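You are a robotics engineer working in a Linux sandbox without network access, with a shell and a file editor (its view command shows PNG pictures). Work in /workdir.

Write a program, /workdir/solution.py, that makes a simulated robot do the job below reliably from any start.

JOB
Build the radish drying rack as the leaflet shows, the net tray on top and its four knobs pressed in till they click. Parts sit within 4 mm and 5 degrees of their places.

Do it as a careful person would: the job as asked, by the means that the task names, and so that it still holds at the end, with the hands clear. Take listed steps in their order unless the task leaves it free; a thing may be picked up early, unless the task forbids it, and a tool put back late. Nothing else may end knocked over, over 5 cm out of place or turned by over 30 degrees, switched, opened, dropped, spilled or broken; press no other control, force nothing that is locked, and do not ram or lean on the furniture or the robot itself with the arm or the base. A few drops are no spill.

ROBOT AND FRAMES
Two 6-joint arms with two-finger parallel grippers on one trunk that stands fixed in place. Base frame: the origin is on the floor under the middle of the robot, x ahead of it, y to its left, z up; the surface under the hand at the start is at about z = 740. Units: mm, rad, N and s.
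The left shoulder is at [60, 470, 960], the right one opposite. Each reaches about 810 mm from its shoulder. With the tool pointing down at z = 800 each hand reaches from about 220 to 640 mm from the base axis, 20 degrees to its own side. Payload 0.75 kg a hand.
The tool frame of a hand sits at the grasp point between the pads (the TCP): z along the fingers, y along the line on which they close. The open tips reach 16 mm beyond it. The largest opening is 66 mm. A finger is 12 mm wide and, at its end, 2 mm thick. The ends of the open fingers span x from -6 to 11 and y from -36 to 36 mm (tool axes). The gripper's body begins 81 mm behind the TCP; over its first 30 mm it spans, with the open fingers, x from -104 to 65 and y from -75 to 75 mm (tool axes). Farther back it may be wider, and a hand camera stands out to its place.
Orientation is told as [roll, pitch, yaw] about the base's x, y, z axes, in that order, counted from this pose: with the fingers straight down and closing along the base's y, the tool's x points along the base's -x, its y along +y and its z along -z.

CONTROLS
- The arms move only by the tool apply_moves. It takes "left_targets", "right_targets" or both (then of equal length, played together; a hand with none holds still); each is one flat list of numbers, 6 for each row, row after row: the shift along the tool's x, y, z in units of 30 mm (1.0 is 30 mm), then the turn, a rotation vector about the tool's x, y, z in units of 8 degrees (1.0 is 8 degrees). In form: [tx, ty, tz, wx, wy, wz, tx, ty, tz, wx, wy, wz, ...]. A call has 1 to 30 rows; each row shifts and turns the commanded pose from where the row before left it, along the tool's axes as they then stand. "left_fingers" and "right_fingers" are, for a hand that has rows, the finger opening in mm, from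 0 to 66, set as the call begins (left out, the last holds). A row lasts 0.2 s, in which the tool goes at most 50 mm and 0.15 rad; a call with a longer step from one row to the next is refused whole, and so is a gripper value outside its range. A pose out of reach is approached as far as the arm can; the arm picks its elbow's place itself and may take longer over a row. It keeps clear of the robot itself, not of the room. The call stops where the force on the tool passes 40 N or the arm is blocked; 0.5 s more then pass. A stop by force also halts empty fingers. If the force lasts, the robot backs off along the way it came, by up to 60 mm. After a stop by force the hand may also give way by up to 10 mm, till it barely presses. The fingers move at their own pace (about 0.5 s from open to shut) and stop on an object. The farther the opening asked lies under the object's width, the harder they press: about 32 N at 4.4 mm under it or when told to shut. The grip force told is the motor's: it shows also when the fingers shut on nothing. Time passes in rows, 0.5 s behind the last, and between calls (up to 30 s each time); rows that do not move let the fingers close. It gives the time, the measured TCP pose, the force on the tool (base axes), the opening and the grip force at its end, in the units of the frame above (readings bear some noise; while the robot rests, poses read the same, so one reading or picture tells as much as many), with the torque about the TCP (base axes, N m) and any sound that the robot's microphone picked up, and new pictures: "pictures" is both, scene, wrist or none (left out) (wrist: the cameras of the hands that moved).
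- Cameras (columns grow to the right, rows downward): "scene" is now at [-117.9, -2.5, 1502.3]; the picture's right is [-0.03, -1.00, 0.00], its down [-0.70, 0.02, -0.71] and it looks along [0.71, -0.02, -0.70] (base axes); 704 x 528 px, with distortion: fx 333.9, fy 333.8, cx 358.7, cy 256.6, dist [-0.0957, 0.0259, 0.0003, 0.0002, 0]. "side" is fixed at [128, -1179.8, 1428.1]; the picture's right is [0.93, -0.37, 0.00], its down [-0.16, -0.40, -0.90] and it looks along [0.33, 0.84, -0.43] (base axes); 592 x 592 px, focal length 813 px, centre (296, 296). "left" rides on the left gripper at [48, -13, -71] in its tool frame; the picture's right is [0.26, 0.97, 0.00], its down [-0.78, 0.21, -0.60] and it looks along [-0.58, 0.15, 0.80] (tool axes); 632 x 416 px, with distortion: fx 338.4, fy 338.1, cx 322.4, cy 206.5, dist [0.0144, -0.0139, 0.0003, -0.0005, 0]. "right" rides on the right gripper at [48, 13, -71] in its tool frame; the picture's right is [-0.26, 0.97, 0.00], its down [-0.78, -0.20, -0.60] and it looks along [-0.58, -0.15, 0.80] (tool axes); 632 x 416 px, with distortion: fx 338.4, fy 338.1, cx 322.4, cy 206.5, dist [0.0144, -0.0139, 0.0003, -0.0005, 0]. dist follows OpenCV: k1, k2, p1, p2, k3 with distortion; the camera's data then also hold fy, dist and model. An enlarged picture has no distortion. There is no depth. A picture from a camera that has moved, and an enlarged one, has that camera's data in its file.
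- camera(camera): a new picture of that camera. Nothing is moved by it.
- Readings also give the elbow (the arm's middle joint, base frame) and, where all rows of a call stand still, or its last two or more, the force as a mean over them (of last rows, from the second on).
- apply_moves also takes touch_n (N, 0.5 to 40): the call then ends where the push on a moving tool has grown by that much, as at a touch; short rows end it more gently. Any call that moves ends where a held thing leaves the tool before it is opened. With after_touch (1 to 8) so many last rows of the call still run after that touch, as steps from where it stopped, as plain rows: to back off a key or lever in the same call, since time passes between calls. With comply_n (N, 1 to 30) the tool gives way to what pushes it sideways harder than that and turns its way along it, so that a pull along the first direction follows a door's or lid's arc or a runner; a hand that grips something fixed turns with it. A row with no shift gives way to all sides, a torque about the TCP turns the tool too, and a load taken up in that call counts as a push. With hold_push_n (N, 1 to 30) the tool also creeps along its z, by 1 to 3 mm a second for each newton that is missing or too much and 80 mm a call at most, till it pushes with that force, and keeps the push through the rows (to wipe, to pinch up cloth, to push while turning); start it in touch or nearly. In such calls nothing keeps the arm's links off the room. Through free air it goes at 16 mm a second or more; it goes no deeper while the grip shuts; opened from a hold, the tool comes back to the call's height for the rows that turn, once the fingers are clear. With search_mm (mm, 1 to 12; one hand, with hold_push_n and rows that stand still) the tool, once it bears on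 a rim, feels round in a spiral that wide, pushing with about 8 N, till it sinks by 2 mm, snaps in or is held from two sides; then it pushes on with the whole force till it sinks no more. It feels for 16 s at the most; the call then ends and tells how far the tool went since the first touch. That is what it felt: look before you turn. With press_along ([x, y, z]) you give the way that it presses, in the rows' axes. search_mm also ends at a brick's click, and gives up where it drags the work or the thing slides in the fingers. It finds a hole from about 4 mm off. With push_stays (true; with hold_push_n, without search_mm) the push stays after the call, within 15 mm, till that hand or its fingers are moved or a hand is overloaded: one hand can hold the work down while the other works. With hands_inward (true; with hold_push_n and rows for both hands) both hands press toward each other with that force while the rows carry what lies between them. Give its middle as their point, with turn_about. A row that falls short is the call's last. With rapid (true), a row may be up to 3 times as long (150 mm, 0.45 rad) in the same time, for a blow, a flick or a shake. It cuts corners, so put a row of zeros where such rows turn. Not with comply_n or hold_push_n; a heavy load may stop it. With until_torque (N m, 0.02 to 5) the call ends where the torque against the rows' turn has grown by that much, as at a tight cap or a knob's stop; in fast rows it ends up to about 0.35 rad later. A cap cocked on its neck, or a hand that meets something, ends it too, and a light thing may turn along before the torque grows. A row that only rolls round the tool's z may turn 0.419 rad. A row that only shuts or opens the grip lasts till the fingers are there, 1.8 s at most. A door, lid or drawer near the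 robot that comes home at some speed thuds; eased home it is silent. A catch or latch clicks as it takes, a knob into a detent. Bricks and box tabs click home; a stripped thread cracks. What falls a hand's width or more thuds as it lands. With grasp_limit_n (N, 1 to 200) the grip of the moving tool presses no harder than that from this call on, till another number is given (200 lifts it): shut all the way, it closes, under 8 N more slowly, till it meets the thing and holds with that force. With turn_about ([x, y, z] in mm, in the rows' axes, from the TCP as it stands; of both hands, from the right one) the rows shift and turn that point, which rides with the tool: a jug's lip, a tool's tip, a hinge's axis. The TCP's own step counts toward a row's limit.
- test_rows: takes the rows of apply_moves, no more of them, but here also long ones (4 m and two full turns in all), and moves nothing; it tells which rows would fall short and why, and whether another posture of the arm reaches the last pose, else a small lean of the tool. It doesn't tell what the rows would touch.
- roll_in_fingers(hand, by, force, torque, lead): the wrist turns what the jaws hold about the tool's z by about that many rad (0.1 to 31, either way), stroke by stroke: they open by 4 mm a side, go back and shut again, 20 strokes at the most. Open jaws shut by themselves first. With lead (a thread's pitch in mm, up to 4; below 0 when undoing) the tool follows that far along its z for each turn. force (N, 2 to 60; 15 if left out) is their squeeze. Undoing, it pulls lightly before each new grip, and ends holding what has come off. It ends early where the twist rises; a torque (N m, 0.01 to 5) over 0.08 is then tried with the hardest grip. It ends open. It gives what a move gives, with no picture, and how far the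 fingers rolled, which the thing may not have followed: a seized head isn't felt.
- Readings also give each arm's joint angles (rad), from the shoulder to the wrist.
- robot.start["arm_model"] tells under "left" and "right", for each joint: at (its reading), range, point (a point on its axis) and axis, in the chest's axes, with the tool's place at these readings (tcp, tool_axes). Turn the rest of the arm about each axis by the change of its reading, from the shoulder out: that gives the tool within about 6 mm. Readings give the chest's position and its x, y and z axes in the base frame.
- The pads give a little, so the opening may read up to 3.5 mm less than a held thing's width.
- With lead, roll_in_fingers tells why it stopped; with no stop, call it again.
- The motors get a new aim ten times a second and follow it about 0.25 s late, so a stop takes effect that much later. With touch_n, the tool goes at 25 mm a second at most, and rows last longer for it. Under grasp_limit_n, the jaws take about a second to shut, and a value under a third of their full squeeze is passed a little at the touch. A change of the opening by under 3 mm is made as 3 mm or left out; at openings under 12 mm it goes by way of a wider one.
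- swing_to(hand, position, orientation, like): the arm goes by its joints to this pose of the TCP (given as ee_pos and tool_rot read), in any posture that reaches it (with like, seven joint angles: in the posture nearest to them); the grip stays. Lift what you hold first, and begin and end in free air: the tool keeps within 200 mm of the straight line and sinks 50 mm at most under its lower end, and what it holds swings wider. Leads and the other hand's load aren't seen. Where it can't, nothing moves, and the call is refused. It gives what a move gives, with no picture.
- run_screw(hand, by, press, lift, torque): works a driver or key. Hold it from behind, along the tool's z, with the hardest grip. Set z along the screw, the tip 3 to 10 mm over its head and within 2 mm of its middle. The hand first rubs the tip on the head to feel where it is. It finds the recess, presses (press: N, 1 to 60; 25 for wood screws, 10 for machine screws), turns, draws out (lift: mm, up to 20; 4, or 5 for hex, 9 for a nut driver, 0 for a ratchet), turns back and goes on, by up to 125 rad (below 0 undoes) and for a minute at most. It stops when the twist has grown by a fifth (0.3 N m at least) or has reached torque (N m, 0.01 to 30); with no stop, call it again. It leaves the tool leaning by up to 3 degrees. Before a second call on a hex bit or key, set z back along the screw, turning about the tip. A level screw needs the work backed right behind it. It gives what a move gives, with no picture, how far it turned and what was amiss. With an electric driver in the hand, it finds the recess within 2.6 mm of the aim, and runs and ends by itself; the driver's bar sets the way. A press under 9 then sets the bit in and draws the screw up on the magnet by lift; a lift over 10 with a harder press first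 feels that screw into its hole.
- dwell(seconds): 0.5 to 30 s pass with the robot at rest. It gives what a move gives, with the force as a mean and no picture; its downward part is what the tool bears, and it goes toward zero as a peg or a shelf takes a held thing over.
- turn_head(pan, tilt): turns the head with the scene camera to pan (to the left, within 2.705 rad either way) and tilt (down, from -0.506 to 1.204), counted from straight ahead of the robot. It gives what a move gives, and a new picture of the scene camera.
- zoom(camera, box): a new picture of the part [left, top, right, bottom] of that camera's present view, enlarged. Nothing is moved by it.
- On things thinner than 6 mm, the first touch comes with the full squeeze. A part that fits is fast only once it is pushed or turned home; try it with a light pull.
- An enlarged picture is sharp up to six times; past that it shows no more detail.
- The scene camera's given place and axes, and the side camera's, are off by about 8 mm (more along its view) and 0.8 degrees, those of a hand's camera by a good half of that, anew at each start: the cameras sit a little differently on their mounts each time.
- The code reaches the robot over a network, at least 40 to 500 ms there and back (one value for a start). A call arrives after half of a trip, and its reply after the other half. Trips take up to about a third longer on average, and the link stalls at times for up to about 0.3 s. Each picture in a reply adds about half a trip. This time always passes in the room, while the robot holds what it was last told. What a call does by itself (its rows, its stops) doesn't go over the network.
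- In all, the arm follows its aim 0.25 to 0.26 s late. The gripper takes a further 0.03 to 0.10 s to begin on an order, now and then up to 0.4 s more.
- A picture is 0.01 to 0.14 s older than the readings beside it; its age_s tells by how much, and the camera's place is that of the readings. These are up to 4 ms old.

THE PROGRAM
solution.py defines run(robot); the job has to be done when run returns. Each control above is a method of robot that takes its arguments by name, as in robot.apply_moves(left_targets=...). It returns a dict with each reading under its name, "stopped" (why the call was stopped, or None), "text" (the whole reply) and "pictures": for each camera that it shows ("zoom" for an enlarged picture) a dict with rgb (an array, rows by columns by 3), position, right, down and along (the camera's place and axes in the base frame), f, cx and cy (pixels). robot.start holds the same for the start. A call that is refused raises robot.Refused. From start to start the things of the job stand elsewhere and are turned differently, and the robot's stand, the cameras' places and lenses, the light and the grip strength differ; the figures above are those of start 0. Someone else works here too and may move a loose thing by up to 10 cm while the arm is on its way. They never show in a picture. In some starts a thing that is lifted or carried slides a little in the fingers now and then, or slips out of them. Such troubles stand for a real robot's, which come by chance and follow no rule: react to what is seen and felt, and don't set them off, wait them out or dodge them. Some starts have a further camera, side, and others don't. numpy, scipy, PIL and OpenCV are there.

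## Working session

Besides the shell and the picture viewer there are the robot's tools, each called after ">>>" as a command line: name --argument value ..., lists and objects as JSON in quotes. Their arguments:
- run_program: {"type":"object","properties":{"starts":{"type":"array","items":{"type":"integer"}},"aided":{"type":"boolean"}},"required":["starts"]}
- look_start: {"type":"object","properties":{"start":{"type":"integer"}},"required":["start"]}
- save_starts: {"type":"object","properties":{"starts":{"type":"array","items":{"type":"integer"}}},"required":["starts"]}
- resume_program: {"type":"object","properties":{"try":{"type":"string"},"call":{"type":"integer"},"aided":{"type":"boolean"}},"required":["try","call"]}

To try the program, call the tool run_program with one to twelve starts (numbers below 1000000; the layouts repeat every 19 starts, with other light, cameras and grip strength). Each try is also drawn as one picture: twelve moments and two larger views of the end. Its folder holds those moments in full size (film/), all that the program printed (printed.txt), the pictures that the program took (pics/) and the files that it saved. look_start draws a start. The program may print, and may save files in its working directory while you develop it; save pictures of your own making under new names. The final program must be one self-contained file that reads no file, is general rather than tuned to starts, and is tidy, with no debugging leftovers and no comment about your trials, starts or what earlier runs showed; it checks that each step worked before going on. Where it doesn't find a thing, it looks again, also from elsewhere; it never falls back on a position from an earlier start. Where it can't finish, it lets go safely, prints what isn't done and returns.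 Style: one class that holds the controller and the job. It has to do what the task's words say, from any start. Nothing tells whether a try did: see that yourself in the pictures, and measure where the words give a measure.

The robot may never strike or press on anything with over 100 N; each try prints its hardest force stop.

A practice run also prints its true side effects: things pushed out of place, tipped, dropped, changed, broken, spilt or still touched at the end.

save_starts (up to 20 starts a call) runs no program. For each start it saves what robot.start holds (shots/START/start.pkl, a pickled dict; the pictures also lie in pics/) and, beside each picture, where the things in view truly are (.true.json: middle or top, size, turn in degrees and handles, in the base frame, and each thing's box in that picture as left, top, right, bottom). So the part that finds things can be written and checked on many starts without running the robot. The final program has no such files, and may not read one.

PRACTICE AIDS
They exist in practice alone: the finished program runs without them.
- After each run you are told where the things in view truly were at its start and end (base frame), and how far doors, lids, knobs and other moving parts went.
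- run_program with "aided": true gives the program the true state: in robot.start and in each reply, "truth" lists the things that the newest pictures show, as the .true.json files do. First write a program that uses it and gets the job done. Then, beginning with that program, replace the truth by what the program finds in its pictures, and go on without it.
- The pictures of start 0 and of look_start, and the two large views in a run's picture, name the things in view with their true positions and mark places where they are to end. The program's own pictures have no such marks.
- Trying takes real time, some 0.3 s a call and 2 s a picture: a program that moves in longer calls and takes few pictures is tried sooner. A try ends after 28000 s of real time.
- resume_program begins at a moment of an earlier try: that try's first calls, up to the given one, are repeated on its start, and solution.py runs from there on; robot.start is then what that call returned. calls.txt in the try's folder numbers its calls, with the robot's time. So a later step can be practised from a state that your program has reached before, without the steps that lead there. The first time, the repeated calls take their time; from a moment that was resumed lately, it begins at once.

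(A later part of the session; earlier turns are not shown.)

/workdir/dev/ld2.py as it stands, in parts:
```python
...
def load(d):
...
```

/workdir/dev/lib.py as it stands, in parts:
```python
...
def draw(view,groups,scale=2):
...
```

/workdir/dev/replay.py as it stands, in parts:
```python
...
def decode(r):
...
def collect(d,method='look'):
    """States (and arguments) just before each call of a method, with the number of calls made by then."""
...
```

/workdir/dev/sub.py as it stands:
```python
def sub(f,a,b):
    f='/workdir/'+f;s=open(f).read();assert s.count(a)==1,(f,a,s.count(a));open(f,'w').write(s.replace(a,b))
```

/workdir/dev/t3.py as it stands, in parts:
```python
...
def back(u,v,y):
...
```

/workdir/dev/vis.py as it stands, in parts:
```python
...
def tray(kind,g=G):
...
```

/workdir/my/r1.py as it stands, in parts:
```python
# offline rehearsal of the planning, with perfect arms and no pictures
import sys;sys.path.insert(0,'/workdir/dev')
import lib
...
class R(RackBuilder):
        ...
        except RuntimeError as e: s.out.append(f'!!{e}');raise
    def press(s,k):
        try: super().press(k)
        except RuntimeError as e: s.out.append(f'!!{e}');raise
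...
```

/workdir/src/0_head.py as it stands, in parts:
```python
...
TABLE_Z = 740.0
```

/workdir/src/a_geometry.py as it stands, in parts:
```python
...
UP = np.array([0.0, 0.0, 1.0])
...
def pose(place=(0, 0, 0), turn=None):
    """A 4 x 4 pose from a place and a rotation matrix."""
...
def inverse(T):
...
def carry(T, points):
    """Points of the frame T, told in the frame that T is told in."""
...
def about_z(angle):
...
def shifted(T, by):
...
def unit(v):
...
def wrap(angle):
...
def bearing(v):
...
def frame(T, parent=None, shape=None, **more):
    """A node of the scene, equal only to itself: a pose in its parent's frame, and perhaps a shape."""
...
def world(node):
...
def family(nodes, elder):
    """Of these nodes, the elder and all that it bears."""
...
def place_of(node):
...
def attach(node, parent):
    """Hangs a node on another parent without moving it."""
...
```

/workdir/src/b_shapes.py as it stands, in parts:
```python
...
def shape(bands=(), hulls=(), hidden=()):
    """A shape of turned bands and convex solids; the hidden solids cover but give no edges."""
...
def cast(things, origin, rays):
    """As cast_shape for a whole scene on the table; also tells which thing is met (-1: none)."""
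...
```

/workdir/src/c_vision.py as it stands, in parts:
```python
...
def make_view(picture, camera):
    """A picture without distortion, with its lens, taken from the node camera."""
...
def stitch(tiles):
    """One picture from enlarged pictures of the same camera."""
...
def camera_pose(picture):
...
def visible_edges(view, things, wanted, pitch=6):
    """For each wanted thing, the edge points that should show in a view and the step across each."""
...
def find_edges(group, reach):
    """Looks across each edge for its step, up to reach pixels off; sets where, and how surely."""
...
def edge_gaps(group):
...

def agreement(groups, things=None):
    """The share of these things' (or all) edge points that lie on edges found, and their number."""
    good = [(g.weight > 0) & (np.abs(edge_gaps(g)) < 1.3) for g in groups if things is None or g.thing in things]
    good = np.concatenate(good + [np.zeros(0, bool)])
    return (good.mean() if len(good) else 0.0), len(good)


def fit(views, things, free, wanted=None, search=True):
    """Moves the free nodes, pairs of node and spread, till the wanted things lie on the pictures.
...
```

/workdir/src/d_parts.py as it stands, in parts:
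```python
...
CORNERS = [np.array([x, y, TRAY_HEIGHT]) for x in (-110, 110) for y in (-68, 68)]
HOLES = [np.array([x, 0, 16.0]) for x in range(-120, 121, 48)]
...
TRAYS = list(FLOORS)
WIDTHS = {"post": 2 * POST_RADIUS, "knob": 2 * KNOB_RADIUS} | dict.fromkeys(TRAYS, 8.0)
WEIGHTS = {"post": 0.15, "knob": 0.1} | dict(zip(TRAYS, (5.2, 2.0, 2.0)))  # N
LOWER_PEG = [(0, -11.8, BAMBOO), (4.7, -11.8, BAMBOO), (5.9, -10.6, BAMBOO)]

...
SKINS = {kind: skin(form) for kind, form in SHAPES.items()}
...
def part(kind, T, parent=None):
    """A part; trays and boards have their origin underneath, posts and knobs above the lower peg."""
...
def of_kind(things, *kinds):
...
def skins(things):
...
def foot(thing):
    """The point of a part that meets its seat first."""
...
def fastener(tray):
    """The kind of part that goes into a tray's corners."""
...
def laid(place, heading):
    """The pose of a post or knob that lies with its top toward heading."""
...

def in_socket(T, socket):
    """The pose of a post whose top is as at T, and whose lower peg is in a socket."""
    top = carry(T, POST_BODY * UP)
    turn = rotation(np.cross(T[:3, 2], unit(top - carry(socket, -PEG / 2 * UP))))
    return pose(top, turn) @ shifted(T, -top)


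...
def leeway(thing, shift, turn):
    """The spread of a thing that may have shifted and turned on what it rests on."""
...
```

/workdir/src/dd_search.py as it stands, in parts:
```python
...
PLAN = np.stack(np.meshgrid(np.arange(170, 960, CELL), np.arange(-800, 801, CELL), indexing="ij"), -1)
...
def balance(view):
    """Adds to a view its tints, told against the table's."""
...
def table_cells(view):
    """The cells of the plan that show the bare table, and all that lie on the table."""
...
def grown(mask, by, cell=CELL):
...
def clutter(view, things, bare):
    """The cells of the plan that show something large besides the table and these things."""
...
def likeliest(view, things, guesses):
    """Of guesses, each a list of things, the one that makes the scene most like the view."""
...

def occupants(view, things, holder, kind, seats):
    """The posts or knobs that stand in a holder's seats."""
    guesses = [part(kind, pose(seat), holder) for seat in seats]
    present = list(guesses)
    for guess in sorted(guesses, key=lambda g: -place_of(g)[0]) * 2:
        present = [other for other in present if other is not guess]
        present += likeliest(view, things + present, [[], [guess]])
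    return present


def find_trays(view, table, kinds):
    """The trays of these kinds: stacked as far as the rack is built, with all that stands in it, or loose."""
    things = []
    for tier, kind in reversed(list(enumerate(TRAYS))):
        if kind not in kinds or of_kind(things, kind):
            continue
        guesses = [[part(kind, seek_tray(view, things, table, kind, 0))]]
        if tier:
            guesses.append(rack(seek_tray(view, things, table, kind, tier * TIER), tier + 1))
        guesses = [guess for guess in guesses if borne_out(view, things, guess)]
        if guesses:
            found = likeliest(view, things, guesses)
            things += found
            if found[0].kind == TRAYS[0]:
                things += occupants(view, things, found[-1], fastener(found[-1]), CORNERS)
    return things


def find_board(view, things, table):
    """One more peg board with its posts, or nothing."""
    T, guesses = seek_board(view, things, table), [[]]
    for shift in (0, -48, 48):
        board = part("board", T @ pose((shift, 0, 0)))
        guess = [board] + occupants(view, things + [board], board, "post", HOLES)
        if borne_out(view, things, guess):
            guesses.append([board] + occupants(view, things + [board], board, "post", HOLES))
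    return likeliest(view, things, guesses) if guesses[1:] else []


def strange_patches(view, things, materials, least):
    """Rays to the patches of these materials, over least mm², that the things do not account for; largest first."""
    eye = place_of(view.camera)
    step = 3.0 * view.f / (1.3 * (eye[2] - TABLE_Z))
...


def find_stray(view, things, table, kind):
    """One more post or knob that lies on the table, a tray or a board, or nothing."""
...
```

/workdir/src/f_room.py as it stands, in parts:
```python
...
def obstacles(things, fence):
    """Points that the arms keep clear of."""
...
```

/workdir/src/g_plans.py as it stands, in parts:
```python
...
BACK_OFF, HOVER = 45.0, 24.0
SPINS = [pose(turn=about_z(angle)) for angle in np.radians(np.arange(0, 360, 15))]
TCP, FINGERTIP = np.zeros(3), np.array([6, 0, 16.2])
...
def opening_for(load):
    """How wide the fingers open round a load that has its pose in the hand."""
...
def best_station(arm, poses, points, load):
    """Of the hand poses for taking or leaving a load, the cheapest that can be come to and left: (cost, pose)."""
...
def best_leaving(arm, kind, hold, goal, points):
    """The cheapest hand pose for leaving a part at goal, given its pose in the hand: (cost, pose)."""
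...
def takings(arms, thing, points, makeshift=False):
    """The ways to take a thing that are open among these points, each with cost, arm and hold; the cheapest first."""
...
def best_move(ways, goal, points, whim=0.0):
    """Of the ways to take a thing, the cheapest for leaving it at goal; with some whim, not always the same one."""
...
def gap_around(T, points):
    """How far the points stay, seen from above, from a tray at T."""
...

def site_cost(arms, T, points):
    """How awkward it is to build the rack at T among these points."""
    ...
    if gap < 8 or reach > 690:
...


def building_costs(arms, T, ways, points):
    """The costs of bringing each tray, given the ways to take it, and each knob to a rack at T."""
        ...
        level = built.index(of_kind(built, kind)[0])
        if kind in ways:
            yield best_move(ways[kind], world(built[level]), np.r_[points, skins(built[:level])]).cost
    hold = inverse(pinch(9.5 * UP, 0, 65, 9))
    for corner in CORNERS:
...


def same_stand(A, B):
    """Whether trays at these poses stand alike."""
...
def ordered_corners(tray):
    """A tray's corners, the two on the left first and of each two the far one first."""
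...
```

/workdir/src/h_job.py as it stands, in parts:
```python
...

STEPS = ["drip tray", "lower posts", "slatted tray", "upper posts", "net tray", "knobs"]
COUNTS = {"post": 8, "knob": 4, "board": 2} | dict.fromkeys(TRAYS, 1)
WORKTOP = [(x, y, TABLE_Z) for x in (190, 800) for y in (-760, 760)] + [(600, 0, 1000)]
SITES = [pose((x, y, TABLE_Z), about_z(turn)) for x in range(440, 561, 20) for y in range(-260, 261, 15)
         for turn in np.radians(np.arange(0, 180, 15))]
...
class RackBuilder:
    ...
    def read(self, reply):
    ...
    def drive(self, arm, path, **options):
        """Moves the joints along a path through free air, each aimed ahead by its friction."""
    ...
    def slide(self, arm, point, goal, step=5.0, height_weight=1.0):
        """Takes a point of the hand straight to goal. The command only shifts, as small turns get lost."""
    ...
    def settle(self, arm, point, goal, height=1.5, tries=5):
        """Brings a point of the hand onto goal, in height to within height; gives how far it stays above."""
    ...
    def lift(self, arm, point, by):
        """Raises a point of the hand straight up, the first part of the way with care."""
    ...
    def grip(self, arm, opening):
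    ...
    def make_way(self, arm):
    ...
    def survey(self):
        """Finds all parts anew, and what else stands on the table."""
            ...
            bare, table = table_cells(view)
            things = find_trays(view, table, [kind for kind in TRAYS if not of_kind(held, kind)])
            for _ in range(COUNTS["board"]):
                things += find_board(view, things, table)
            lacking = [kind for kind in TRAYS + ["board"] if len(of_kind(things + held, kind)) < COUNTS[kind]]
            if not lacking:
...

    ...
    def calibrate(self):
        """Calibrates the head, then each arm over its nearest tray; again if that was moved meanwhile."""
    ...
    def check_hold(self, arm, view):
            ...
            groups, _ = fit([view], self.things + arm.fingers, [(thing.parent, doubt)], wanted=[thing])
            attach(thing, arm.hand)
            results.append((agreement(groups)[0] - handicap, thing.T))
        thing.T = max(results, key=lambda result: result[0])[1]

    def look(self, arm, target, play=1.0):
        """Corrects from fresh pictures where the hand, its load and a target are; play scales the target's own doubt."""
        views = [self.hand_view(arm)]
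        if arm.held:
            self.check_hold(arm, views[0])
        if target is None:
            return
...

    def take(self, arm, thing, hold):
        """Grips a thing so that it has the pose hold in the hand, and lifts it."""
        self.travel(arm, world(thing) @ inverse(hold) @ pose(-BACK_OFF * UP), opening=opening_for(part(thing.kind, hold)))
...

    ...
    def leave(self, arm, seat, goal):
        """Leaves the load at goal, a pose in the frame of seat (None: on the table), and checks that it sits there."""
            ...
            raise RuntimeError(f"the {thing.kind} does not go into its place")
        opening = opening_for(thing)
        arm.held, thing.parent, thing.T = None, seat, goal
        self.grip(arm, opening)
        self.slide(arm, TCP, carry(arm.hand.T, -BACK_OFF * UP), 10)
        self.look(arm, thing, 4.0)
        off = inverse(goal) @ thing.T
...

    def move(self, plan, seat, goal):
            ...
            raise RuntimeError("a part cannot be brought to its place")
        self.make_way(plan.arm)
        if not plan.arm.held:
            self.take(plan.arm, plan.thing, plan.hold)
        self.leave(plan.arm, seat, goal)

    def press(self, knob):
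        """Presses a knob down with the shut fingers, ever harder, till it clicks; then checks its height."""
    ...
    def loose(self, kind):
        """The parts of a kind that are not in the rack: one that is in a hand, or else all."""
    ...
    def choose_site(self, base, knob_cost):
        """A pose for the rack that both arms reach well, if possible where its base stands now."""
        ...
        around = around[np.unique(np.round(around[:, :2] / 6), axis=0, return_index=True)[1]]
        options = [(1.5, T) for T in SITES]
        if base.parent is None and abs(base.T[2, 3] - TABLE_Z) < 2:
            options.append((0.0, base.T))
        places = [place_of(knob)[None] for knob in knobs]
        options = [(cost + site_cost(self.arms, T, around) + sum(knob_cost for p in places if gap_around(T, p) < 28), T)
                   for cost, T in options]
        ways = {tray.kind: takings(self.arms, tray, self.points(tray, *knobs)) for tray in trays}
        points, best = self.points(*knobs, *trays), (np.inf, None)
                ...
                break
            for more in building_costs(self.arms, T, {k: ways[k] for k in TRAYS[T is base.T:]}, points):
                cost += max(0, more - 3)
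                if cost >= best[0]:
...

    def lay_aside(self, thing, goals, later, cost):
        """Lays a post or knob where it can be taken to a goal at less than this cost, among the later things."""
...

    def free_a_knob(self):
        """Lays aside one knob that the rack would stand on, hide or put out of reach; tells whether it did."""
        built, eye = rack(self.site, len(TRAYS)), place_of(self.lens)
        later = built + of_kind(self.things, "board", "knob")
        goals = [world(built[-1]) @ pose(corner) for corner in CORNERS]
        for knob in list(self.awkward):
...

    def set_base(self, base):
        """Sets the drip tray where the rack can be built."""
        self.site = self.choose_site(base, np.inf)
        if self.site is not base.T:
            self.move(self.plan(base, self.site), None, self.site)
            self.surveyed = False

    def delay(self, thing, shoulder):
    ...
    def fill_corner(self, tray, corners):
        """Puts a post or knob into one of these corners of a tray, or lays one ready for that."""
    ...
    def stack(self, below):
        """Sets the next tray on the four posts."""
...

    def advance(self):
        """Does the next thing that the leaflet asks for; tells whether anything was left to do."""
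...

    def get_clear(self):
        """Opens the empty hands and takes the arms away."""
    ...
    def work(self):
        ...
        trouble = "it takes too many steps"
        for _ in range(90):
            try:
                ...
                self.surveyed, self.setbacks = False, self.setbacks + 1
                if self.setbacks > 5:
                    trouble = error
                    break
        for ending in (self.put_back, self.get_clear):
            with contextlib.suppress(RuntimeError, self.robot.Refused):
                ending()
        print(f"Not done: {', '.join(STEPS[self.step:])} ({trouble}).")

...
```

```bash
cd /workdir && python - <<'E'
import sys;sys.path.insert(0,'/workdir/dev')
from sub import sub
F='src/h_job.py'
s=open('/workdir/'+F).read()
a=s.index('    def lay_aside(');b=s.index('    def free_a_knob(')
s=s[:a]+'''    def free_spots(self, thing, later):
        """Spots on the table for a thing: in reach, in view and clear of the present and the later things."""
        others, eye = [other for other in self.things + later if other is not thing], place_of(self.lens)
        spots = PLAN[::5, ::5][~grown(~self.table, 50)[::5, ::5]]
        room = KDTree(obstacles(others, self.fence)[:, :2]).query(spots)[0]
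        spots = np.c_[spots, np.full(len(spots), TABLE_Z)]
        seen = cast(others, eye, unit(spots + 10 * UP - eye))[3] < 0
        reach = np.min([np.linalg.norm((spots - arm.shoulder)[:, :2], axis=1) for arm in self.arms], axis=0)
        order = np.abs(reach - 400) / 100 + 100 / (room + 1) + np.linalg.norm(spots - place_of(thing), axis=1) / 400
        spots = [spots[k] for k in np.argsort(order) if room[k] > 45 and seen[k] and reach[k] < 620]
        while spots:
            yield spots[0]
            spots = [spot for spot in spots if np.linalg.norm(spot - spots[0]) > 90]

    def lay_aside(self, thing, goals, later, cost):
        """Lays a post or knob where it can be taken to a goal at less than this cost, among the later things."""
        now, then = self.points(thing), obstacles([other for other in later if other is not thing], self.fence)
        ways = takings(self.arms, thing, now, makeshift=True)
        for T in (T for spot in self.free_spots(thing, later) for T in resting_poses(thing.kind, spot)):
            plan = best_move(ways, T, now)
            onward = takings(self.arms, part(thing.kind, T), then) if plan.cost < np.inf else []
            if any(best_move(onward, goal, then).cost < cost for goal in goals):
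                self.move(plan, None, T)
                return True
        return False

    def put_back(self, arm):
        """Leaves a hand's load out of the way: a post in a board, a tray where it was, or else on a free spot."""
        thing, points = arm.held, self.points(arm.held)
        spots, posts = list(self.free_spots(thing, [])), skins(of_kind(self.things, "post"))
        poses = [T for spot in spots for T in resting_poses(thing.kind, spot)]
        poses += [set_down(thing.kind, pose(spot) @ spin @ pose(turn=world(thing)[:3, :3]))
                  for spot in spots for spin in SPINS[::3]]
        if thing.kind in TRAYS:
            poses = [T for T in [thing.origin] + poses if gap_around(T, points) > 3]
        options = [(None, T) for T in poses]
        if thing.kind == "post" and self.setbacks <= PATIENCE:
            options[:0] = [(board, pose(hole)) for board in of_kind(self.things, "board") for hole in HOLES
                           if np.linalg.norm(posts - carry(world(board), hole), axis=1).min() > 20]
        for seat, goal in options:
            if best_leaving(arm, thing.kind, thing.T, world(frame(goal, seat)), points)[0] < np.inf:
                return self.leave(arm, seat, goal)
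        raise RuntimeError(f"there is no place to put the {thing.kind} down")

'''+s[b:]
a=s.index('    def advance(');b=s.index('    def get_clear(')
s=s[:a]+'''    def fasten(self, tray, seats):
        """Presses the next knob that stands in the top tray; tells whether one was waiting."""
        self.clicked &= {k for k, knob in enumerate(seats) if knob}
        for k, knob in enumerate(seats):
            if knob and k not in self.clicked:
                self.press(knob)
                self.clicked.add(k)
                self.surveyed &= len(self.clicked) < len(seats)
                return True
        return False

    def advance(self):
        """Does the next thing that the leaflet asks for; tells whether anything was left to do."""
        if not self.calibrated:
            self.calibrate()
        if not self.surveyed:
            self.survey()
        base = of_kind(self.things, TRAYS[0])[0]
        built = family(self.things, base)
        top = max(of_kind(built, *TRAYS), key=lambda tray: TRAYS.index(tray.kind))
        tier, corners = TRAYS.index(top.kind), ordered_corners(top)
        seats = [standing_in(built, top, corner) for corner in corners]
        empty = [corner for corner, thing in zip(corners, seats) if not thing]
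        if len(built) == 1 and (self.site is None or not same_stand(self.site, world(base))):
            self.site = self.choose_site(base, 0.3)
        settled = len(built) > 1 or (base.parent is None and same_stand(self.site, world(base)))
        self.site = world(base) if settled else self.site
        self.step = min(1 + 2 * tier + (not empty), len(STEPS) - 1) if settled else 0
        due = STEPS[self.step][1]
        for arm in self.arms:
            if arm.held:
                if arm.held.kind != due or not empty and due == "knob" or self.setbacks > PATIENCE - 2:
                    self.put_back(arm)
                    return True
                break
        else:
            if self.fasten(top, seats) if due == "knob" else self.free_a_knob():
                return True
        if not settled:
            self.set_base(base)
        elif empty:
            self.fill_corner(top, empty)
            self.surveyed &= len(empty) > 1 or due == "knob"
        elif due in TRAYS:
            self.stack(top)
        else:
            return False
        return True

'''+s[b:]
open('/workdir/'+F,'w').write(s)
sub(F,'''STEPS = ["drip tray", "lower posts", "slatted tray", "upper posts", "net tray", "knobs"]
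''','''STEPS = [("drip tray", "drip tray"), ("lower posts", "post"), ("slatted tray", "slatted tray"),
         ("upper posts", "post"), ("net tray", "net tray"), ("knobs", "knob")]  # name, kind of part
PATIENCE = 5  # troubles in a row
''')
sub(F,'if self.setbacks > 5:','if self.setbacks > PATIENCE:')
sub(F,'''        for ending in (self.put_back, self.get_clear):
            with contextlib.suppress(RuntimeError, self.robot.Refused):
                ending()
        print(f"Not done: {', '.join(STEPS[self.step:])} ({trouble}).")''','''        for arm in self.arms * 2:
            with contextlib.suppress(RuntimeError, self.robot.Refused):
                if arm.held:
                    self.put_back(arm)
        with contextlib.suppress(RuntimeError, self.robot.Refused):
            self.get_clear()
        print(f"Not done: {', '.join(name for name, _ in STEPS[self.step:])} ({trouble}).")''')
sub(F,'for _ in range(90):','for _ in range(70):')
sub('src/d_parts.py','''def in_socket(T, socket):''','''def resting_poses(kind, spot):
    """Poses in which a part lies at a spot on the table."""
    if kind in TRAYS:
        return [pose(spot, about_z(turn)) for turn in np.radians((90, 45, 135, 0))]
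    return [laid(spot + WIDTHS[kind] / 2 * UP, heading) for heading in np.radians((180, 90, -90, 0))]


def set_down(kind, T):
    """The pose T, raised or lowered till the part touches the table."""
    return shifted(T, (TABLE_Z - carry(T, SKINS[kind])[:, 2].min()) * UP)


def standing_in(things, tray, corner):
    """The post or knob in a tray's corner, or None."""
    return next((t for t in things if t.parent is tray and np.linalg.norm(t.T[:3, 3] - corner) < 10), None)


def in_socket(T, socket):''')
E
cat > my/s3.py <<'E'
# the survey's vision on all head pictures of earlier tries
import sys;sys.path.insert(0,'/workdir/dev')
from relook import *
V='-v' in sys.argv
def borne(view,things,guess):
    groups,_=fit([view],things+guess,[(guess[0],leeway(guess[0],6,3))],wanted=guess);sh,c=agreement(groups)
    if V: print('      ',guess[0].kind,len(guess),place_of(guess[0]).round(),f'{sh:.2f}',c)
    return sh>.55 and c>8
if V: lib.borne_out=borne
for d in [a for a in sys.argv[1:] if a!='-v']:
    d,*only=d.split(':');log=load(d);S=collect(d)
    for n in [n for n in range(len(log)) if log[n][0]=='turn_head'][1:]:
        if only and str(n) not in only: continue
        st=pickle.loads(S[0][1])[0];lens=st['lens'];st['head'].T=camera_pose(log[n][2]['pictures']['scene'])
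        tiles=[];k=n+1
        while k<len(log) and log[k][0]=='zoom': tiles.append(decode(log[k][2])['pictures']['zoom']);k+=1
        t0=time.time();v=balance(make_view(stitch(tiles),lens));bare,table=table_cells(v)
        things=find_trays(v,table,TRAYS)
        for _ in range(2): things+=find_board(v,things,table)
        table&=~clutter(v,things,bare)
        for kind in ('knob','post'):
            for _ in range(COUNTS[kind]-len(of_kind(things,kind))): things+=find_stray(v,things,table,kind)
        print(d,n,{k:len(of_kind(things,k))-c for k,c in COUNTS.items() if len(of_kind(things,k))!=c},'built',[len(family(things,t)) for t in of_kind(things,TRAYS[0],'board')],f'{time.time()-t0:.0f}s',flush=True)
        g=visible_edges(v,things,things)
        for x in g: find_edges(x,2)
        cv2.imwrite(f'/workdir/my/tmp/sv_{d}_{n}.jpg',draw(v,g,1)[...,::-1])
E
(python my/s3.py 026_start49 026_start46 > /tmp/o1 2>&1 & python my/s3.py 026_start38 > /tmp/o2 2>&1; wait); cat /tmp/o1 /tmp/o2
```

```text
026_start49 7 {} built [1, 5, 5] 12s
026_start49 45 {} built [1, 5, 5] 11s
026_start49 122 {} built [1, 5, 5] 10s
026_start49 306 {'post': 2} built [8, 3, 3] 11s
026_start49 340 {'post': 1} built [8, 3, 2] 11s
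026_start49 360 {'post': 1} built [8, 3, 2] 8s
026_start49 385 {'post': 1} built [8, 3, 2] 11s
026_start49 411 {'post': 1} built [8, 3, 2] 10s
026_start49 431 {'post': 1} built [8, 3, 2] 10s
026_start46 7 {} built [1, 5, 5] 10s
026_start46 45 {} built [1, 5, 5] 7s
026_start46 67 {'drip tray': -1} built [5, 5] 7s
026_start46 92 {} built [1, 5, 5] 7s
026_start46 231 {'slatted tray': -1} built [5, 3, 3] 7s
026_start46 238 {'slatted tray': -1} built [5, 3, 3] 7s
026_start46 245 {'slatted tray': -1} built [5, 3, 3] 6s
026_start46 252 {'slatted tray': -1} built [5, 3, 3] 7s
026_start46 259 {'slatted tray': -1} built [5, 3, 3] 6s
026_start38 7 {} built [1, 5, 5] 11s
026_start38 45 {} built [1, 5, 5] 10s
026_start38 147 {} built [1, 5, 5] 12s
026_start38 190 {} built [1, 5, 5] 12s
026_start38 365 {'post': -1, 'slatted tray': -1} built [3, 3, 3] 12s
026_start38 372 {'post': -1, 'slatted tray': -1} built [3, 3, 3] 12s
026_start38 379 {'post': -1, 'slatted tray': -1} built [3, 3, 3] 12s
026_start38 386 {'post': -1, 'slatted tray': -1} built [3, 3, 3] 11s
026_start38 393 {'post': -1, 'slatted tray': -1} built [3, 3, 3] 12s
```

```bash
cd /workdir && python -c "
import cv2,numpy as np
a=cv2.imread('my/tmp/sv_026_start49_306.jpg');print(a.shape)
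h,w=a.shape[:2];cv2.imwrite('my/a.png',a[:, int(w*.35):int(w*.85)])"; python my/s3.py -v 026_start38:365
```

```text
(559, 1890, 3)
       net tray 1 [ 455. -349.  740.] 0.98 300
       drip tray 11 [ 278. -257.  740.] 0.07 729
       slatted tray 1 [454.  98. 740.] 0.35 643
       drip tray 6 [ 250. -609.  740.] 0.04 728
       drip tray 1 [454.  98. 740.] 0.87 317
       board 3 [537. 347. 740.] 0.95 195
       board 2 [490. 336. 740.] 0.70 200
       board 3 [583. 359. 740.] 0.76 180
       board 3 [ 506. -109.  740.] 0.99 211
       board 2 [ 459. -118.  740.] 0.74 211
       board 3 [ 553. -101.  740.] 0.78 196
       knob 1 [287. 146. 752.] 0.97 37
       knob 1 [291. -60. 752.] 0.95 37
       knob 1 [ 302. -159.  752.] 0.97 38
       knob 1 [330. 224. 752.] 0.97 34
       post 1 [475.  30. 749.] 0.88 17
026_start38 365 {'post': -1, 'slatted tray': -1} built [3, 3, 3] 7s
```

View /workdir/my/a.png

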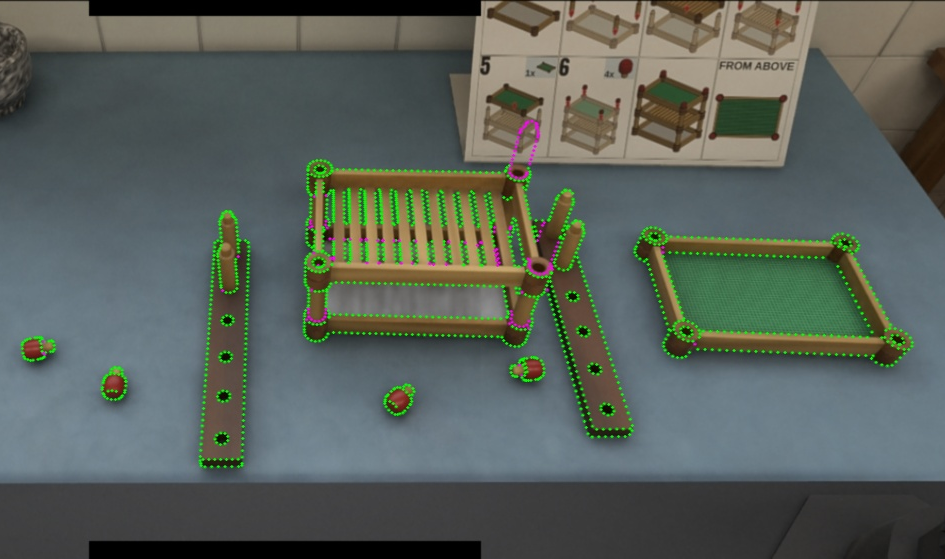

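```bash
cd /workdir && python - <<'E'
import sys;sys.path.insert(0,'/workdir/dev')
from sub import sub
F='src/dd_search.py'
sub(F,'''def occupants(view, things, holder, kind, seats):
    """The posts or knobs that stand in a holder's seats."""''','''def sharpest(view, things, guesses):
    """Of guesses, each a list of things that are well placed, the one with which most edges are found."""
    scores = []
    for guess in guesses:
        groups = visible_edges(view, things + guess, things + guess, 3)
        for group in groups:
            find_edges(group, 2)
        share, count = agreement(groups, within=1.8)
        scores.append((share - 0.45) * count)
    if DBG: print('        ', np.round(scores[-1] - scores[0]), end='')
    return guesses[int(np.argmax(scores))]


def occupants(view, things, holder, kind, seats, choose):
    """The posts or knobs that stand in a holder's seats; choose tells which of some guesses is best."""''')
sub(F,'present += likeliest(view, things + present, [[], [guess]])','present += choose(view, things + present, [[], [guess]])')
sub(F,'''            found = likeliest(view, things, guesses)
            things += found
            if found[0].kind == TRAYS[0]:
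                things += occupants(view, things, found[-1], fastener(found[-1]), CORNERS)
    return things''','''            things += likeliest(view, things, guesses)
    return things''')
sub(F,'stacked as far as the rack is built, with all that stands in it, or loose.','stacked on their posts as far as the rack is built, or loose.')
sub(F,'''guess = [board] + occupants(view, things + [board], board, "post", HOLES)''','''guess = [board] + occupants(view, things + [board], board, "post", HOLES, likeliest)''')
sub(F,'''guesses.append([board] + occupants(view, things + [board], board, "post", HOLES))''','''guesses.append([board] + occupants(view, things + [board], board, "post", HOLES, likeliest))''')
sub(F,'''def strange_patches(''','''def find_kit(view, table, kinds):
    """The trays of these kinds and the boards, with the posts and knobs that stand in them."""
    things = find_trays(view, table, kinds)
    for _ in range(COUNTS["board"]):
        things += find_board(view, things, table)
    for base in of_kind(things, TRAYS[0]):
        top = top_tray(things, base)
        things += occupants(view, things, top, fastener(top), CORNERS, sharpest)
    return things


def strange_patches(''')
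sub('src/c_vision.py','''def agreement(groups, things=None):''','''def agreement(groups, things=None, within=1.3):''')
sub('src/c_vision.py','np.abs(edge_gaps(g)) < 1.3) for g in groups','np.abs(edge_gaps(g)) < within) for g in groups')
sub('src/d_parts.py','''def standing_in(''','''def top_tray(things, base):
    return max(of_kind(family(things, base), *TRAYS), key=lambda tray: TRAYS.index(tray.kind))


def standing_in(''')
sub('src/h_job.py','''COUNTS = {"post": 8, "knob": 4, "board": 2} | dict.fromkeys(TRAYS, 1)
''','')
sub('src/d_parts.py','WIDTHS = {','''COUNTS = {"post": 8, "knob": 4, "board": 2} | dict.fromkeys(TRAYS, 1)
WIDTHS = {''')
sub('src/h_job.py','''            things = find_trays(view, table, [kind for kind in TRAYS if not of_kind(held, kind)])
            for _ in range(COUNTS["board"]):
                things += find_board(view, things, table)
''','''            things = find_kit(view, table, [kind for kind in TRAYS if not of_kind(held, kind)])
''')
sub('src/h_job.py','''        built = family(self.things, base)
        top = max(of_kind(built, *TRAYS), key=lambda tray: TRAYS.index(tray.kind))
''','''        built, top = family(self.things, base), top_tray(self.things, base)
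''')
sub('my/s3.py','''        things=find_trays(v,table,TRAYS)
        for _ in range(2): things+=find_board(v,things,table)
''','''        lib.DBG=1;things=find_kit(v,table,TRAYS)
''')
E
(python my/s3.py 026_start49:45:306:340  026_start46:231 > /tmp/o1 2>&1 & python my/s3.py 026_start38:45:190:365 026_start46:92 > /tmp/o2 2>&1; wait); cat /tmp/o1 /tmp/o2
```

```text
         -44.0         -45.0         -45.0         -44.0         -44.0         -45.0         -45.0         -44.0026_start49 45 {} built [1, 5, 5] 12s
         -49.0         -46.0         -45.0         -49.0         -49.0         -46.0         -45.0         -49.0026_start49 306 {} built [6, 3, 3] 11s
         -49.0         -47.0         -46.0         -49.0         -49.0         -47.0         -46.0         -49.0026_start49 340 {'post': -1} built [6, 3, 2] 13s
         31.0         32.0         32.0         42.0         31.0         32.0         32.0         42.0026_start46 231 {'slatted tray': -1} built [5, 3, 3] 9s
         -40.0         -42.0         -47.0         -46.0         -40.0         -42.0         -47.0         -46.0026_start38 45 {} built [1, 5, 5] 13s
         -43.0         -47.0         -44.0         -46.0         -43.0         -47.0         -44.0         -46.0026_start38 190 {} built [1, 5, 5] 13s
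         -44.0         -45.0         33.0         24.0         -44.0         -45.0         33.0         24.0026_start38 365 {'post': -1, 'slatted tray': -1} built [3, 3, 3] 13s
         -44.0         -44.0         -45.0         -57.0         -44.0         -44.0         -45.0         -57.0026_start46 92 {} built [1, 5, 5] 10s
```

```bash
cd /workdir && sed -i '/if DBG/d' src/dd_search.py && (python my/r1.py 0 1 2 3 4 5 6 7 8 9 > /tmp/o1 2>&1 & python my/r1.py 10 11 12 13 14 15 16 17 18 > /tmp/o2 2>&1; wait); cat /tmp/o1 /tmp/o2 | grep -v "^The rack" | cut -c1-260
```

```text
Still running in the background as job /tmp/bash_jobs.1000/87f1d07b804d (pid 5762).
```

```bash
cat /tmp/o1 /tmp/o2 | grep -v "^The rack" | cut -c1-300; ps aux | grep r1.py | head
```

```text
Not done: drip tray, lower posts, slatted tray, upper posts, net tray, knobs (there is no room for the rack).
0 86s 347 cal7 cal7
Not done: drip tray, lower posts, slatted tray, upper posts, net tray, knobs (there is no room for the rack).
1 86s 342 cal7 cal6
2 20s 2139 cal7 cal7 d@440,-35:R2.9 k@310,140:L1.0 k@410,-640:R1.1 p:L1.0 p:L1.0 p:R0.9 p:R0.9 s:L1.7 p:L1.2 p:L2.0 p:R1.2 p:R0.9 n:R1.1 k:L2.7 k:L2.7 k:R2.6 k:L4.6
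3 21s 2376 cal7 cal7 d@440,55:L1.9 k@290,140:L2.2 k@390,-240:R1.6 k@370,720:L1.8 k@290,-140:R2.9 p:L1.1 p:L1.0 p:R0.9 p:R0.9 s:L0.8 p:L1.7 p:L0.9 p:R0.8 p:R1.0 n:R2.0 k:L2.9 k:L3.6 k:R2.8 k:R3.4
Not done: drip tray, lower posts, slatted tray, upper posts, net tray, knobs (there is no room for the rack).
4 165s 351 cal7 cal7
Not done: drip tray, lower posts, slatted tray, upper posts, net tray, knobs (there is no room for the rack).
5 132s 350 cal7 cal7
10 19s 2096 cal7 cal7 d@460,-50:R2.4 k@310,160:L0.8 k@350,-200:R1.3 p:L0.9 p:L0.9 p:R1.1 p:R1.0 s:L1.6 p:L0.9 p:L1.1 p:R0.9 p:R0.8 n:R1.0 k:L2.8 k:L3.3 k:R3.3 k:R2.9
11 20s 1955 cal7 cal7 d@480,-125:R2.1 p:R1.4 p:L1.0 p:R1.0 p:R1.0 s:L3.7 p:L1.9 p:L1.1 p:R0.9 p:R0.8 n:R0.8 k:L2.9 k:L3.6 k:R3.3 k:R3.0
Not done: drip tray, lower posts, slatted tray, upper posts, net tray, knobs (there is no room for the rack).
12 85s 346 cal7 cal7
Not done: drip tray, lower posts, slatted tray, upper posts, net tray, knobs (there is no room for the rack).
13 25s 359 cal7 cal7
Not done: drip tray, lower posts, slatted tray, upper posts, net tray, knobs (there is no room for the rack).
14 42s 355 cal7 cal7
15 28s 2090 cal7 cal7 k@310,-160:R1.4 d@480,-80:R2.9 p:L1.3 p:L1.0 p:R1.0 p:R0.9 s:L2.8 p:L1.6 p:L1.5 p:R0.8 p:R0.8 n:R0.9 k:L2.9 k:R3.0 k:R2.9 k:R3.3
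16 19s 2116 cal7 cal7 d@440,115:L1.4 k@270,100:L1.5 k@310,-160:L10.2 p:L1.0 p:L1.0 p:R1.1 p:R0.9 s:L0.7 p:L0.9 p:L0.8 p:R1.2 p:R1.0 n:R3.0 k:L4.5 k:L4.1 k:R2.9 k:L2.7
17 18s 1929 cal7 cal7 d@460,-35:R4.2 k@390,240:L0.9 p:L1.0 p:L0.9 p:R0.9 p:R1.0 s:L2.0 p:L1.4 p:L1.2 p:R1.0 p:R1.0 n:R1.2 k:L2.7 k:L3.0 k:R2.7 k:R4.1
18 18s 2159 cal7 cal7 p:L1.3 p:L0.8 p:R1.5 p:R0.8 k@410,-660:R1.3 s:L2.3 p:L1.1 p:L0.8 k@450,380:L8.2 k@450,560:L9.4 p:R1.6 p:R1.4 n:R1.3 k:L2.8 k:L2.8 k:R2.9 k:L6.2
agent     5793  0.0  0.0   4320  2624 ?        S    09:38   0:00 grep r1.py
```

```bash
cd /workdir && kill -- -$(cat /tmp/bash_jobs.1000/87f1d07b804d/pid) 2>/dev/null; python - <<'E'
import sys;sys.path.insert(0,'/workdir/dev')
from sub import sub
sub('src/d_parts.py','''WEIGHTS = {"post": 0.15, "knob": 0.1} | dict(zip(TRAYS, (5.2, 2.0, 2.0)))  # N
''','''WEIGHTS = {"post": 0.15, "knob": 0.1} | dict.fromkeys(TRAYS, 2.0)  # N; the table bears the rest of the drip tray
''')
F='src/g_plans.py'
sub(F,'''def site_cost(''','''def sweep(start, goal, step):
    """The poses of a tray that slides from start to goal by the shorter turn, step mm apart at its corners."""
    turn = wrap(2 * (bearing(goal[:, 0]) - bearing(start[:, 0]))) / 2
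    shift = goal[:3, 3] - start[:3, 3]
    count = int((np.linalg.norm(shift) + 130 * abs(turn)) / step) + 2
    return [pose(start[:3, 3] + share * shift, about_z(share * turn) @ start[:3, :3]) for share in np.linspace(0, 1, count)]


def in_the_way(poses, points, gap):
    """Whether a tray that goes through these poses comes nearer to the points than gap, and than it starts."""
    gaps = [gap_around(T, points) for T in poses]
    return min(gaps) < min(gap, gaps[0] - 0.5) or gaps[-1] < gap


def best_slide(ways, goal, points):
    """Of the ways to take a tray, the cheapest for sliding it to goal."""
    best = SimpleNamespace(cost=np.inf)
    for way in ways:
        cost = way.cost
        for T in sweep(world(way.thing), goal, 50)[:0:-1]:
            if cost < best.cost:
                more = best_station(way.arm, [T @ inverse(way.hold)], points, part(way.thing.kind, way.hold))[0]
                cost = max(cost, way.cost + more)
        if cost < best.cost:
            best = SimpleNamespace(**vars(way) | {"cost": cost})
    return best


def site_cost(''')
sub(F,'''        if kind in ways:
            yield best_move(ways[kind], world(built[level]), np.r_[points, skins(built[:level])]).cost''','''        if kind in ways:
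            bring = best_move if level else best_slide
            yield bring(ways[kind], world(built[level]), np.r_[points, skins(built[:level])]).cost''')
F='src/h_job.py'
sub(F,'''        places = [place_of(knob)[None] for knob in knobs]
        options = [(cost + site_cost(self.arms, T, around) + sum(knob_cost for p in places if gap_around(T, p) < 28), T)
                   for cost, T in options]
''','''        options = [(cost + site_cost(self.arms, T, around), T) for cost, T in options]
''')
sub(F,'''                break
            for more in building_costs(''','''                break
            track = sweep(base.T, T, 20)
            cost += sum(knob_cost for knob in knobs if in_the_way(track, skins([knob]), 12))
            if cost >= best[0] or in_the_way(track, around, 8):
                continue
            for more in building_costs(''')
sub(F,'''        if base.parent is None and abs(base.T[2, 3] - TABLE_Z) < 2:
            options.append((0.0, base.T))
''','')
sub(F,'''options = [(1.5, T) for T in SITES]''','''options = [(0.0, base.T)] + [(1.5, T) for T in SITES]''')
sub(F,'''        later = built + of_kind(self.things, "board", "knob")
''','''        track = [part(TRAYS[0], T) for T in sweep(of_kind(self.things, TRAYS[0])[0].T, self.site, 40)[1:-1]]
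        later = built + track + of_kind(self.things, "board", "knob")
''')
sub(F,'''        """Sets the drip tray where the rack can be built."""
        self.site = self.choose_site(base, np.inf)
        if self.site is not base.T:
            self.move(self.plan(base, self.site), None, self.site)
            self.surveyed = False
''','''        """Slides the drip tray to where the rack can be built; at full reach it is too heavy to lift."""
        self.site = self.choose_site(base, np.inf)
        if self.site is base.T:
            return
        points = self.points(base)
        plan = best_slide(takings(self.arms, base, points), self.site, points)
        if plan.cost == np.inf:
            raise RuntimeError("the drip tray cannot be brought to its place")
        arm, self.surveyed = plan.arm, False
        self.make_way(arm)
        self.seize(arm, base, plan.hold)
        try:
            track = [T @ inverse(base.T) for T in sweep(world(base), self.site, 7)]
            self.drive(arm, [self.reach(arm, shifted(T, 3 * UP)) for T in track])
            self.settle(arm, TCP, track[-1][:3, 3], 1.5, 2)
        finally:
            self.release(arm, None, pose((*place_of(base)[:2], TABLE_Z), about_z(bearing(world(base)[:, 0]))))
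''')
sub(F,'''    def take(self, arm, thing, hold):
        """Grips a thing so that it has the pose hold in the hand, and lifts it."""''','''    def seize(self, arm, thing, hold):
        """Grips a thing so that it has the pose hold in the hand."""''')
sub(F,'''        attach(thing, arm.hand)
        self.lift(arm, carry(thing.T, foot(thing)), HOVER)
        self.look(arm, None)
''','''        attach(thing, arm.hand)

    def release(self, arm, seat, T):
        """Lets go of the load, which then has the pose T in the frame of seat, and draws the hand back."""
        thing, arm.held = arm.held, None
        if thing:
            self.grip(arm, opening_for(thing))
            thing.parent, thing.T = seat, T
            self.slide(arm, TCP, carry(arm.hand.T, -BACK_OFF * UP), 10)
''')
sub(F,'''        opening = opening_for(thing)
        arm.held, thing.parent, thing.T = None, seat, goal
        self.grip(arm, opening)
        self.slide(arm, TCP, carry(arm.hand.T, -BACK_OFF * UP), 10)
''','''        self.release(arm, seat, goal)
''')
sub(F,'''        self.make_way(plan.arm)
        if not plan.arm.held:
            self.take(plan.arm, plan.thing, plan.hold)
        self.leave(plan.arm, seat, goal)''','''        arm, thing = plan.arm, plan.thing
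        self.make_way(arm)
        if not arm.held:
            self.seize(arm, thing, plan.hold)
            self.lift(arm, carry(thing.T, foot(thing)), HOVER)
            self.look(arm, None)
        self.leave(arm, seat, goal)''')
sub(F,'''            self.grip(arm, opening_for(thing))
            thing.parent, thing.T = seat, T
''','''            opening, thing.parent, thing.T = opening_for(thing), seat, T
            self.grip(arm, opening)
''')
sub(F,'''        settled = len(built) > 1 or (base.parent is None and same_stand(self.site, world(base)))''','''        settled = len(built) > 1 or same_stand(self.site, world(base))''')
sub('my/r1.py','''    def press(s,k):''','''    def seize(s,arm,t,h):
        s.cur=t
        if t.kind==TRAYS[0]: s.out.append('d%.0f,%.0f,%.0f>%.0f,%.0f,%.0f:'%(*t.T[:2,3],np.degrees(bearing(t.T[:,0]))%180,*s.site[:2,3],np.degrees(bearing(s.site[:,0]))%180)+arm.name[0])
        super().seize(arm,t,h)
    def press(s,k):''')
E
(timeout 280 python my/r1.py 0 1 2 3 4 5 6 7 8 9 > /tmp/o1 2>&1 & timeout 280 python my/r1.py 10 11 12 13 14 15 16 17 18 > /tmp/o2 2>&1; wait); cat /tmp/o1 /tmp/o2 | grep -v "^The rack" | cut -c1-260
```

```text
0 21s 2009 cal7 cal7 d562,88,165>520,85,75:l k@290,120:L3.1 p:L1.2 p:L0.8 p:R1.3 p:R0.9 s:L0.9 p:L1.1 p:L0.9 p:R1.8 p:R2.2 n:R3.6 k:L3.2 k:L2.7 k:R2.8 k:L3.1
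1 31s 2210 cal7 cal6 k@410,280:L1.4 k@450,480:L9.4 k@450,380:L1.2 d594,-52,73>440,-50,90:r p:L1.0 p:L1.0 p:R0.9 p:R0.9 s:L2.7 p:L1.2 p:L1.2 p:R0.8 p:R1.3 n:R1.0 k:L2.8 k:L2.7 k:R3.3 k:L2.9
2 21s 2158 cal7 cal7 d479,-39,95>460,-35,90:r k@310,120:L0.9 k@310,-120:R1.0 p:L1.0 p:L1.0 p:R0.9 p:R0.8 s:L1.9 p:L1.3 p:L2.0 p:R1.4 p:R1.0 n:R1.3 k:L2.7 k:L2.7 k:R4.0 k:L7.2
3 20s 2106 cal7 cal7 d467,98,5>480,70,165:l k@390,-240:R2.8 p:L1.5 p:L1.0 p:R1.7 p:R0.9 s:L0.9 p:L1.7 p:L0.7 p:R1.7 p:R1.0 n:R2.8 k:L3.3 k:L2.8 k:R2.9 k:R3.2
4 22s 2090 cal7 cal7 d514,-13,163>460,25,90:l k@370,200:L1.9 k@430,360:L8.2 p:L0.9 p:L0.8 p:R0.9 p:R0.9 s:L1.0 p:L0.8 p:L0.8 p:R1.0 p:R1.4 n:R1.8 k:L2.8 k:L2.9 k:R2.7 k:R4.4
5 24s 2013 cal7 cal7 d561,33,42>500,-5,90:l k@330,-280:R1.0 p:L1.1 p:L0.9 p:R1.1 p:R0.8 s:L1.7 p:L1.1 p:L0.8 p:R1.3 p:R1.0 n:R1.7 k:L4.7 k:L4.0 k:R2.8 k:R3.0
6 29s 2103 cal7 cal7 k@410,-660:R0.9 k@450,-560:R0.8 d557,28,2>440,-20,90:r p:L0.9 p:L0.9 p:R0.8 p:R0.8 s:L1.6 p:L1.0 p:L1.0 p:R0.9 p:R1.6 n:R1.1 k:L3.5 k:R3.0 k:R2.6 k:R2.6
7 18s 2076 cal7 cal7 d507,34,107>480,25,90:l k@310,100:L1.0 p:L1.0 p:L0.9 p:R1.3 k@450,-560:R9.7 p:R0.9 s:L1.3 p:L0.8 p:L0.7 p:R1.0 p:R1.0 n:R1.8 k:L3.3 k:L3.8 k:R2.8 k:R2.6
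8 17s 1929 cal7 cal7 d495,62,143>460,70,90:l p:L0.9 p:L0.9 p:R1.2 p:R0.9 s:L0.9 p:L0.8 p:L0.8 p:R1.3 p:R1.6 n:R2.7 k:L2.8 k:L3.0 k:R2.9 k:R2.7
9 16s 2061 cal7 cal7 d574,97,123>520,40,90:l k@310,100:L1.7 p:L1.0 p:L0.8 p:R1.5 p:R0.8 s:L1.6 p:L1.0 p:L0.8 p:R2.2 p:R1.4 n:R2.5 k:L3.0 k:L2.8 k:R3.0 k:L2.9
10 20s 2097 cal7 cal7 d458,-82,88>460,-50,105:r k@310,160:L0.8 k@350,-200:R1.3 p:L0.9 p:L0.9 p:R1.1 p:R1.0 s:L1.6 p:L0.9 p:L1.1 p:R0.9 p:R0.8 n:R1.0 k:L2.8 k:L3.3 k:R3.3 k:R2.9
11 23s 1954 cal7 cal7 d524,-103,100>480,-125,90:r p:R1.4 p:L1.0 p:R1.0 p:R1.0 s:L3.7 p:L1.9 p:L1.1 p:R0.9 p:R0.8 n:R0.8 k:L2.9 k:L3.6 k:R3.3 k:R3.0
12 19s 1990 cal7 cal7 d546,69,21>500,25,75:l k@310,120:L1.3 p:L1.4 p:L0.8 p:R1.0 p:R0.9 s:L1.5 p:L1.6 p:L0.8 p:R1.0 p:R1.0 n:R2.1 k:L2.9 k:L2.6 k:R3.0 k:L3.7
Not done: drip tray, lower posts, slatted tray, upper posts, net tray, knobs (there is no room for the rack).
13 28s 359 cal7 cal7
14 23s 2252 cal7 cal7 d580,63,19>500,55,165:l k@290,140:L2.6 k@410,660:L2.0 k@450,560:L4.6 p:L1.9 p:L0.9 p:R2.6 p:R0.9 s:L1.2 p:L2.4 p:L0.8 p:R2.0 p:R1.0 n:R3.2 k:L2.9 k:L2.6 k:R2.9 k:L3.6
15 29s 2238 cal7 cal7 k@310,-140:R0.9 k@350,200:L0.8 k@390,-700:R1.4 d562,-121,1>480,-80,105:r p:L1.1 p:L1.6 p:R1.0 p:R0.9 s:L2.9 p:L1.6 p:L1.5 p:R1.1 p:R0.8 n:R0.9 k:L2.8 k:R3.3 k:R2.8 k:R2.9
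16 21s 2136 cal7 cal7 d516,180,175>460,115,60:l k@290,120:L1.5 k@350,220:L3.2 k@350,740:L1.6 p:L1.1 p:L1.0 p:R1.0 p:R1.0 s:L0.8 p:L1.2 p:L0.9 p:R1.2 p:R1.0 n:R3.9 k:L3.2 k:L4.4 k:L3.4 k:L2.8
17 18s 1929 cal7 cal7 d532,-29,81>460,-35,90:r k@390,240:L0.9 p:L1.0 p:L0.9 p:R0.9 p:R1.0 s:L2.0 p:L1.4 p:L1.2 p:R1.0 p:R1.0 n:R1.2 k:L2.7 k:L3.0 k:R2.7 k:R4.1
18 17s 2159 cal7 cal7 p:L1.3 p:L0.8 p:R1.5 p:R0.8 k@410,-660:R1.3 s:L2.3 p:L1.1 p:L0.8 k@450,380:L8.2 k@450,560:L9.4 p:R1.6 p:R1.4 n:R1.3 k:L2.8 k:L2.8 k:R2.9 k:L6.2
```

```bash
cd /workdir && cat > my/p5.py <<'E'
import sys;sys.path.insert(0,'/workdir/dev')
from lib import *
things,fence,arms=pickle.load(open('/tmp/end13.pkl','rb'))
base=of_kind(things,TRAYS[0])[0];print(base.T[:2,3],np.degrees(bearing(base.T[:,0])))
around=np.r_[fence,skins(of_kind(things,'board',*TRAYS[1:]))]
print('gap',gap_around(base.T,around))
knobs=of_kind(things,'knob')
for t in of_kind(things,*TRAYS):
    w=takings(arms,t,obstacles([x for x in things if x is not t and x not in knobs],fence));print(t.kind,len(w),[round(x.cost,1) for x in w[:5]])
ok=[T for T in SITES if site_cost(arms,T,around)<np.inf];print(len(ok),len([T for T in ok if not in_the_way(sweep(base.T,T,20),around,8)]))
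E
python my/p5.py
```

```text
[575.32 181.78] 70.89170997026767
gap 32.33353945161211
net tray 74 [np.float64(0.4), np.float64(0.5), np.float64(0.8), np.float64(0.8), np.float64(0.8)]
slatted tray 91 [np.float64(0.3), np.float64(0.4), np.float64(0.6), np.float64(0.6), np.float64(0.7)]
drip tray 47 [np.float64(0.5), np.float64(0.5), np.float64(0.9), np.float64(0.9), np.float64(0.9)]
494 467
```

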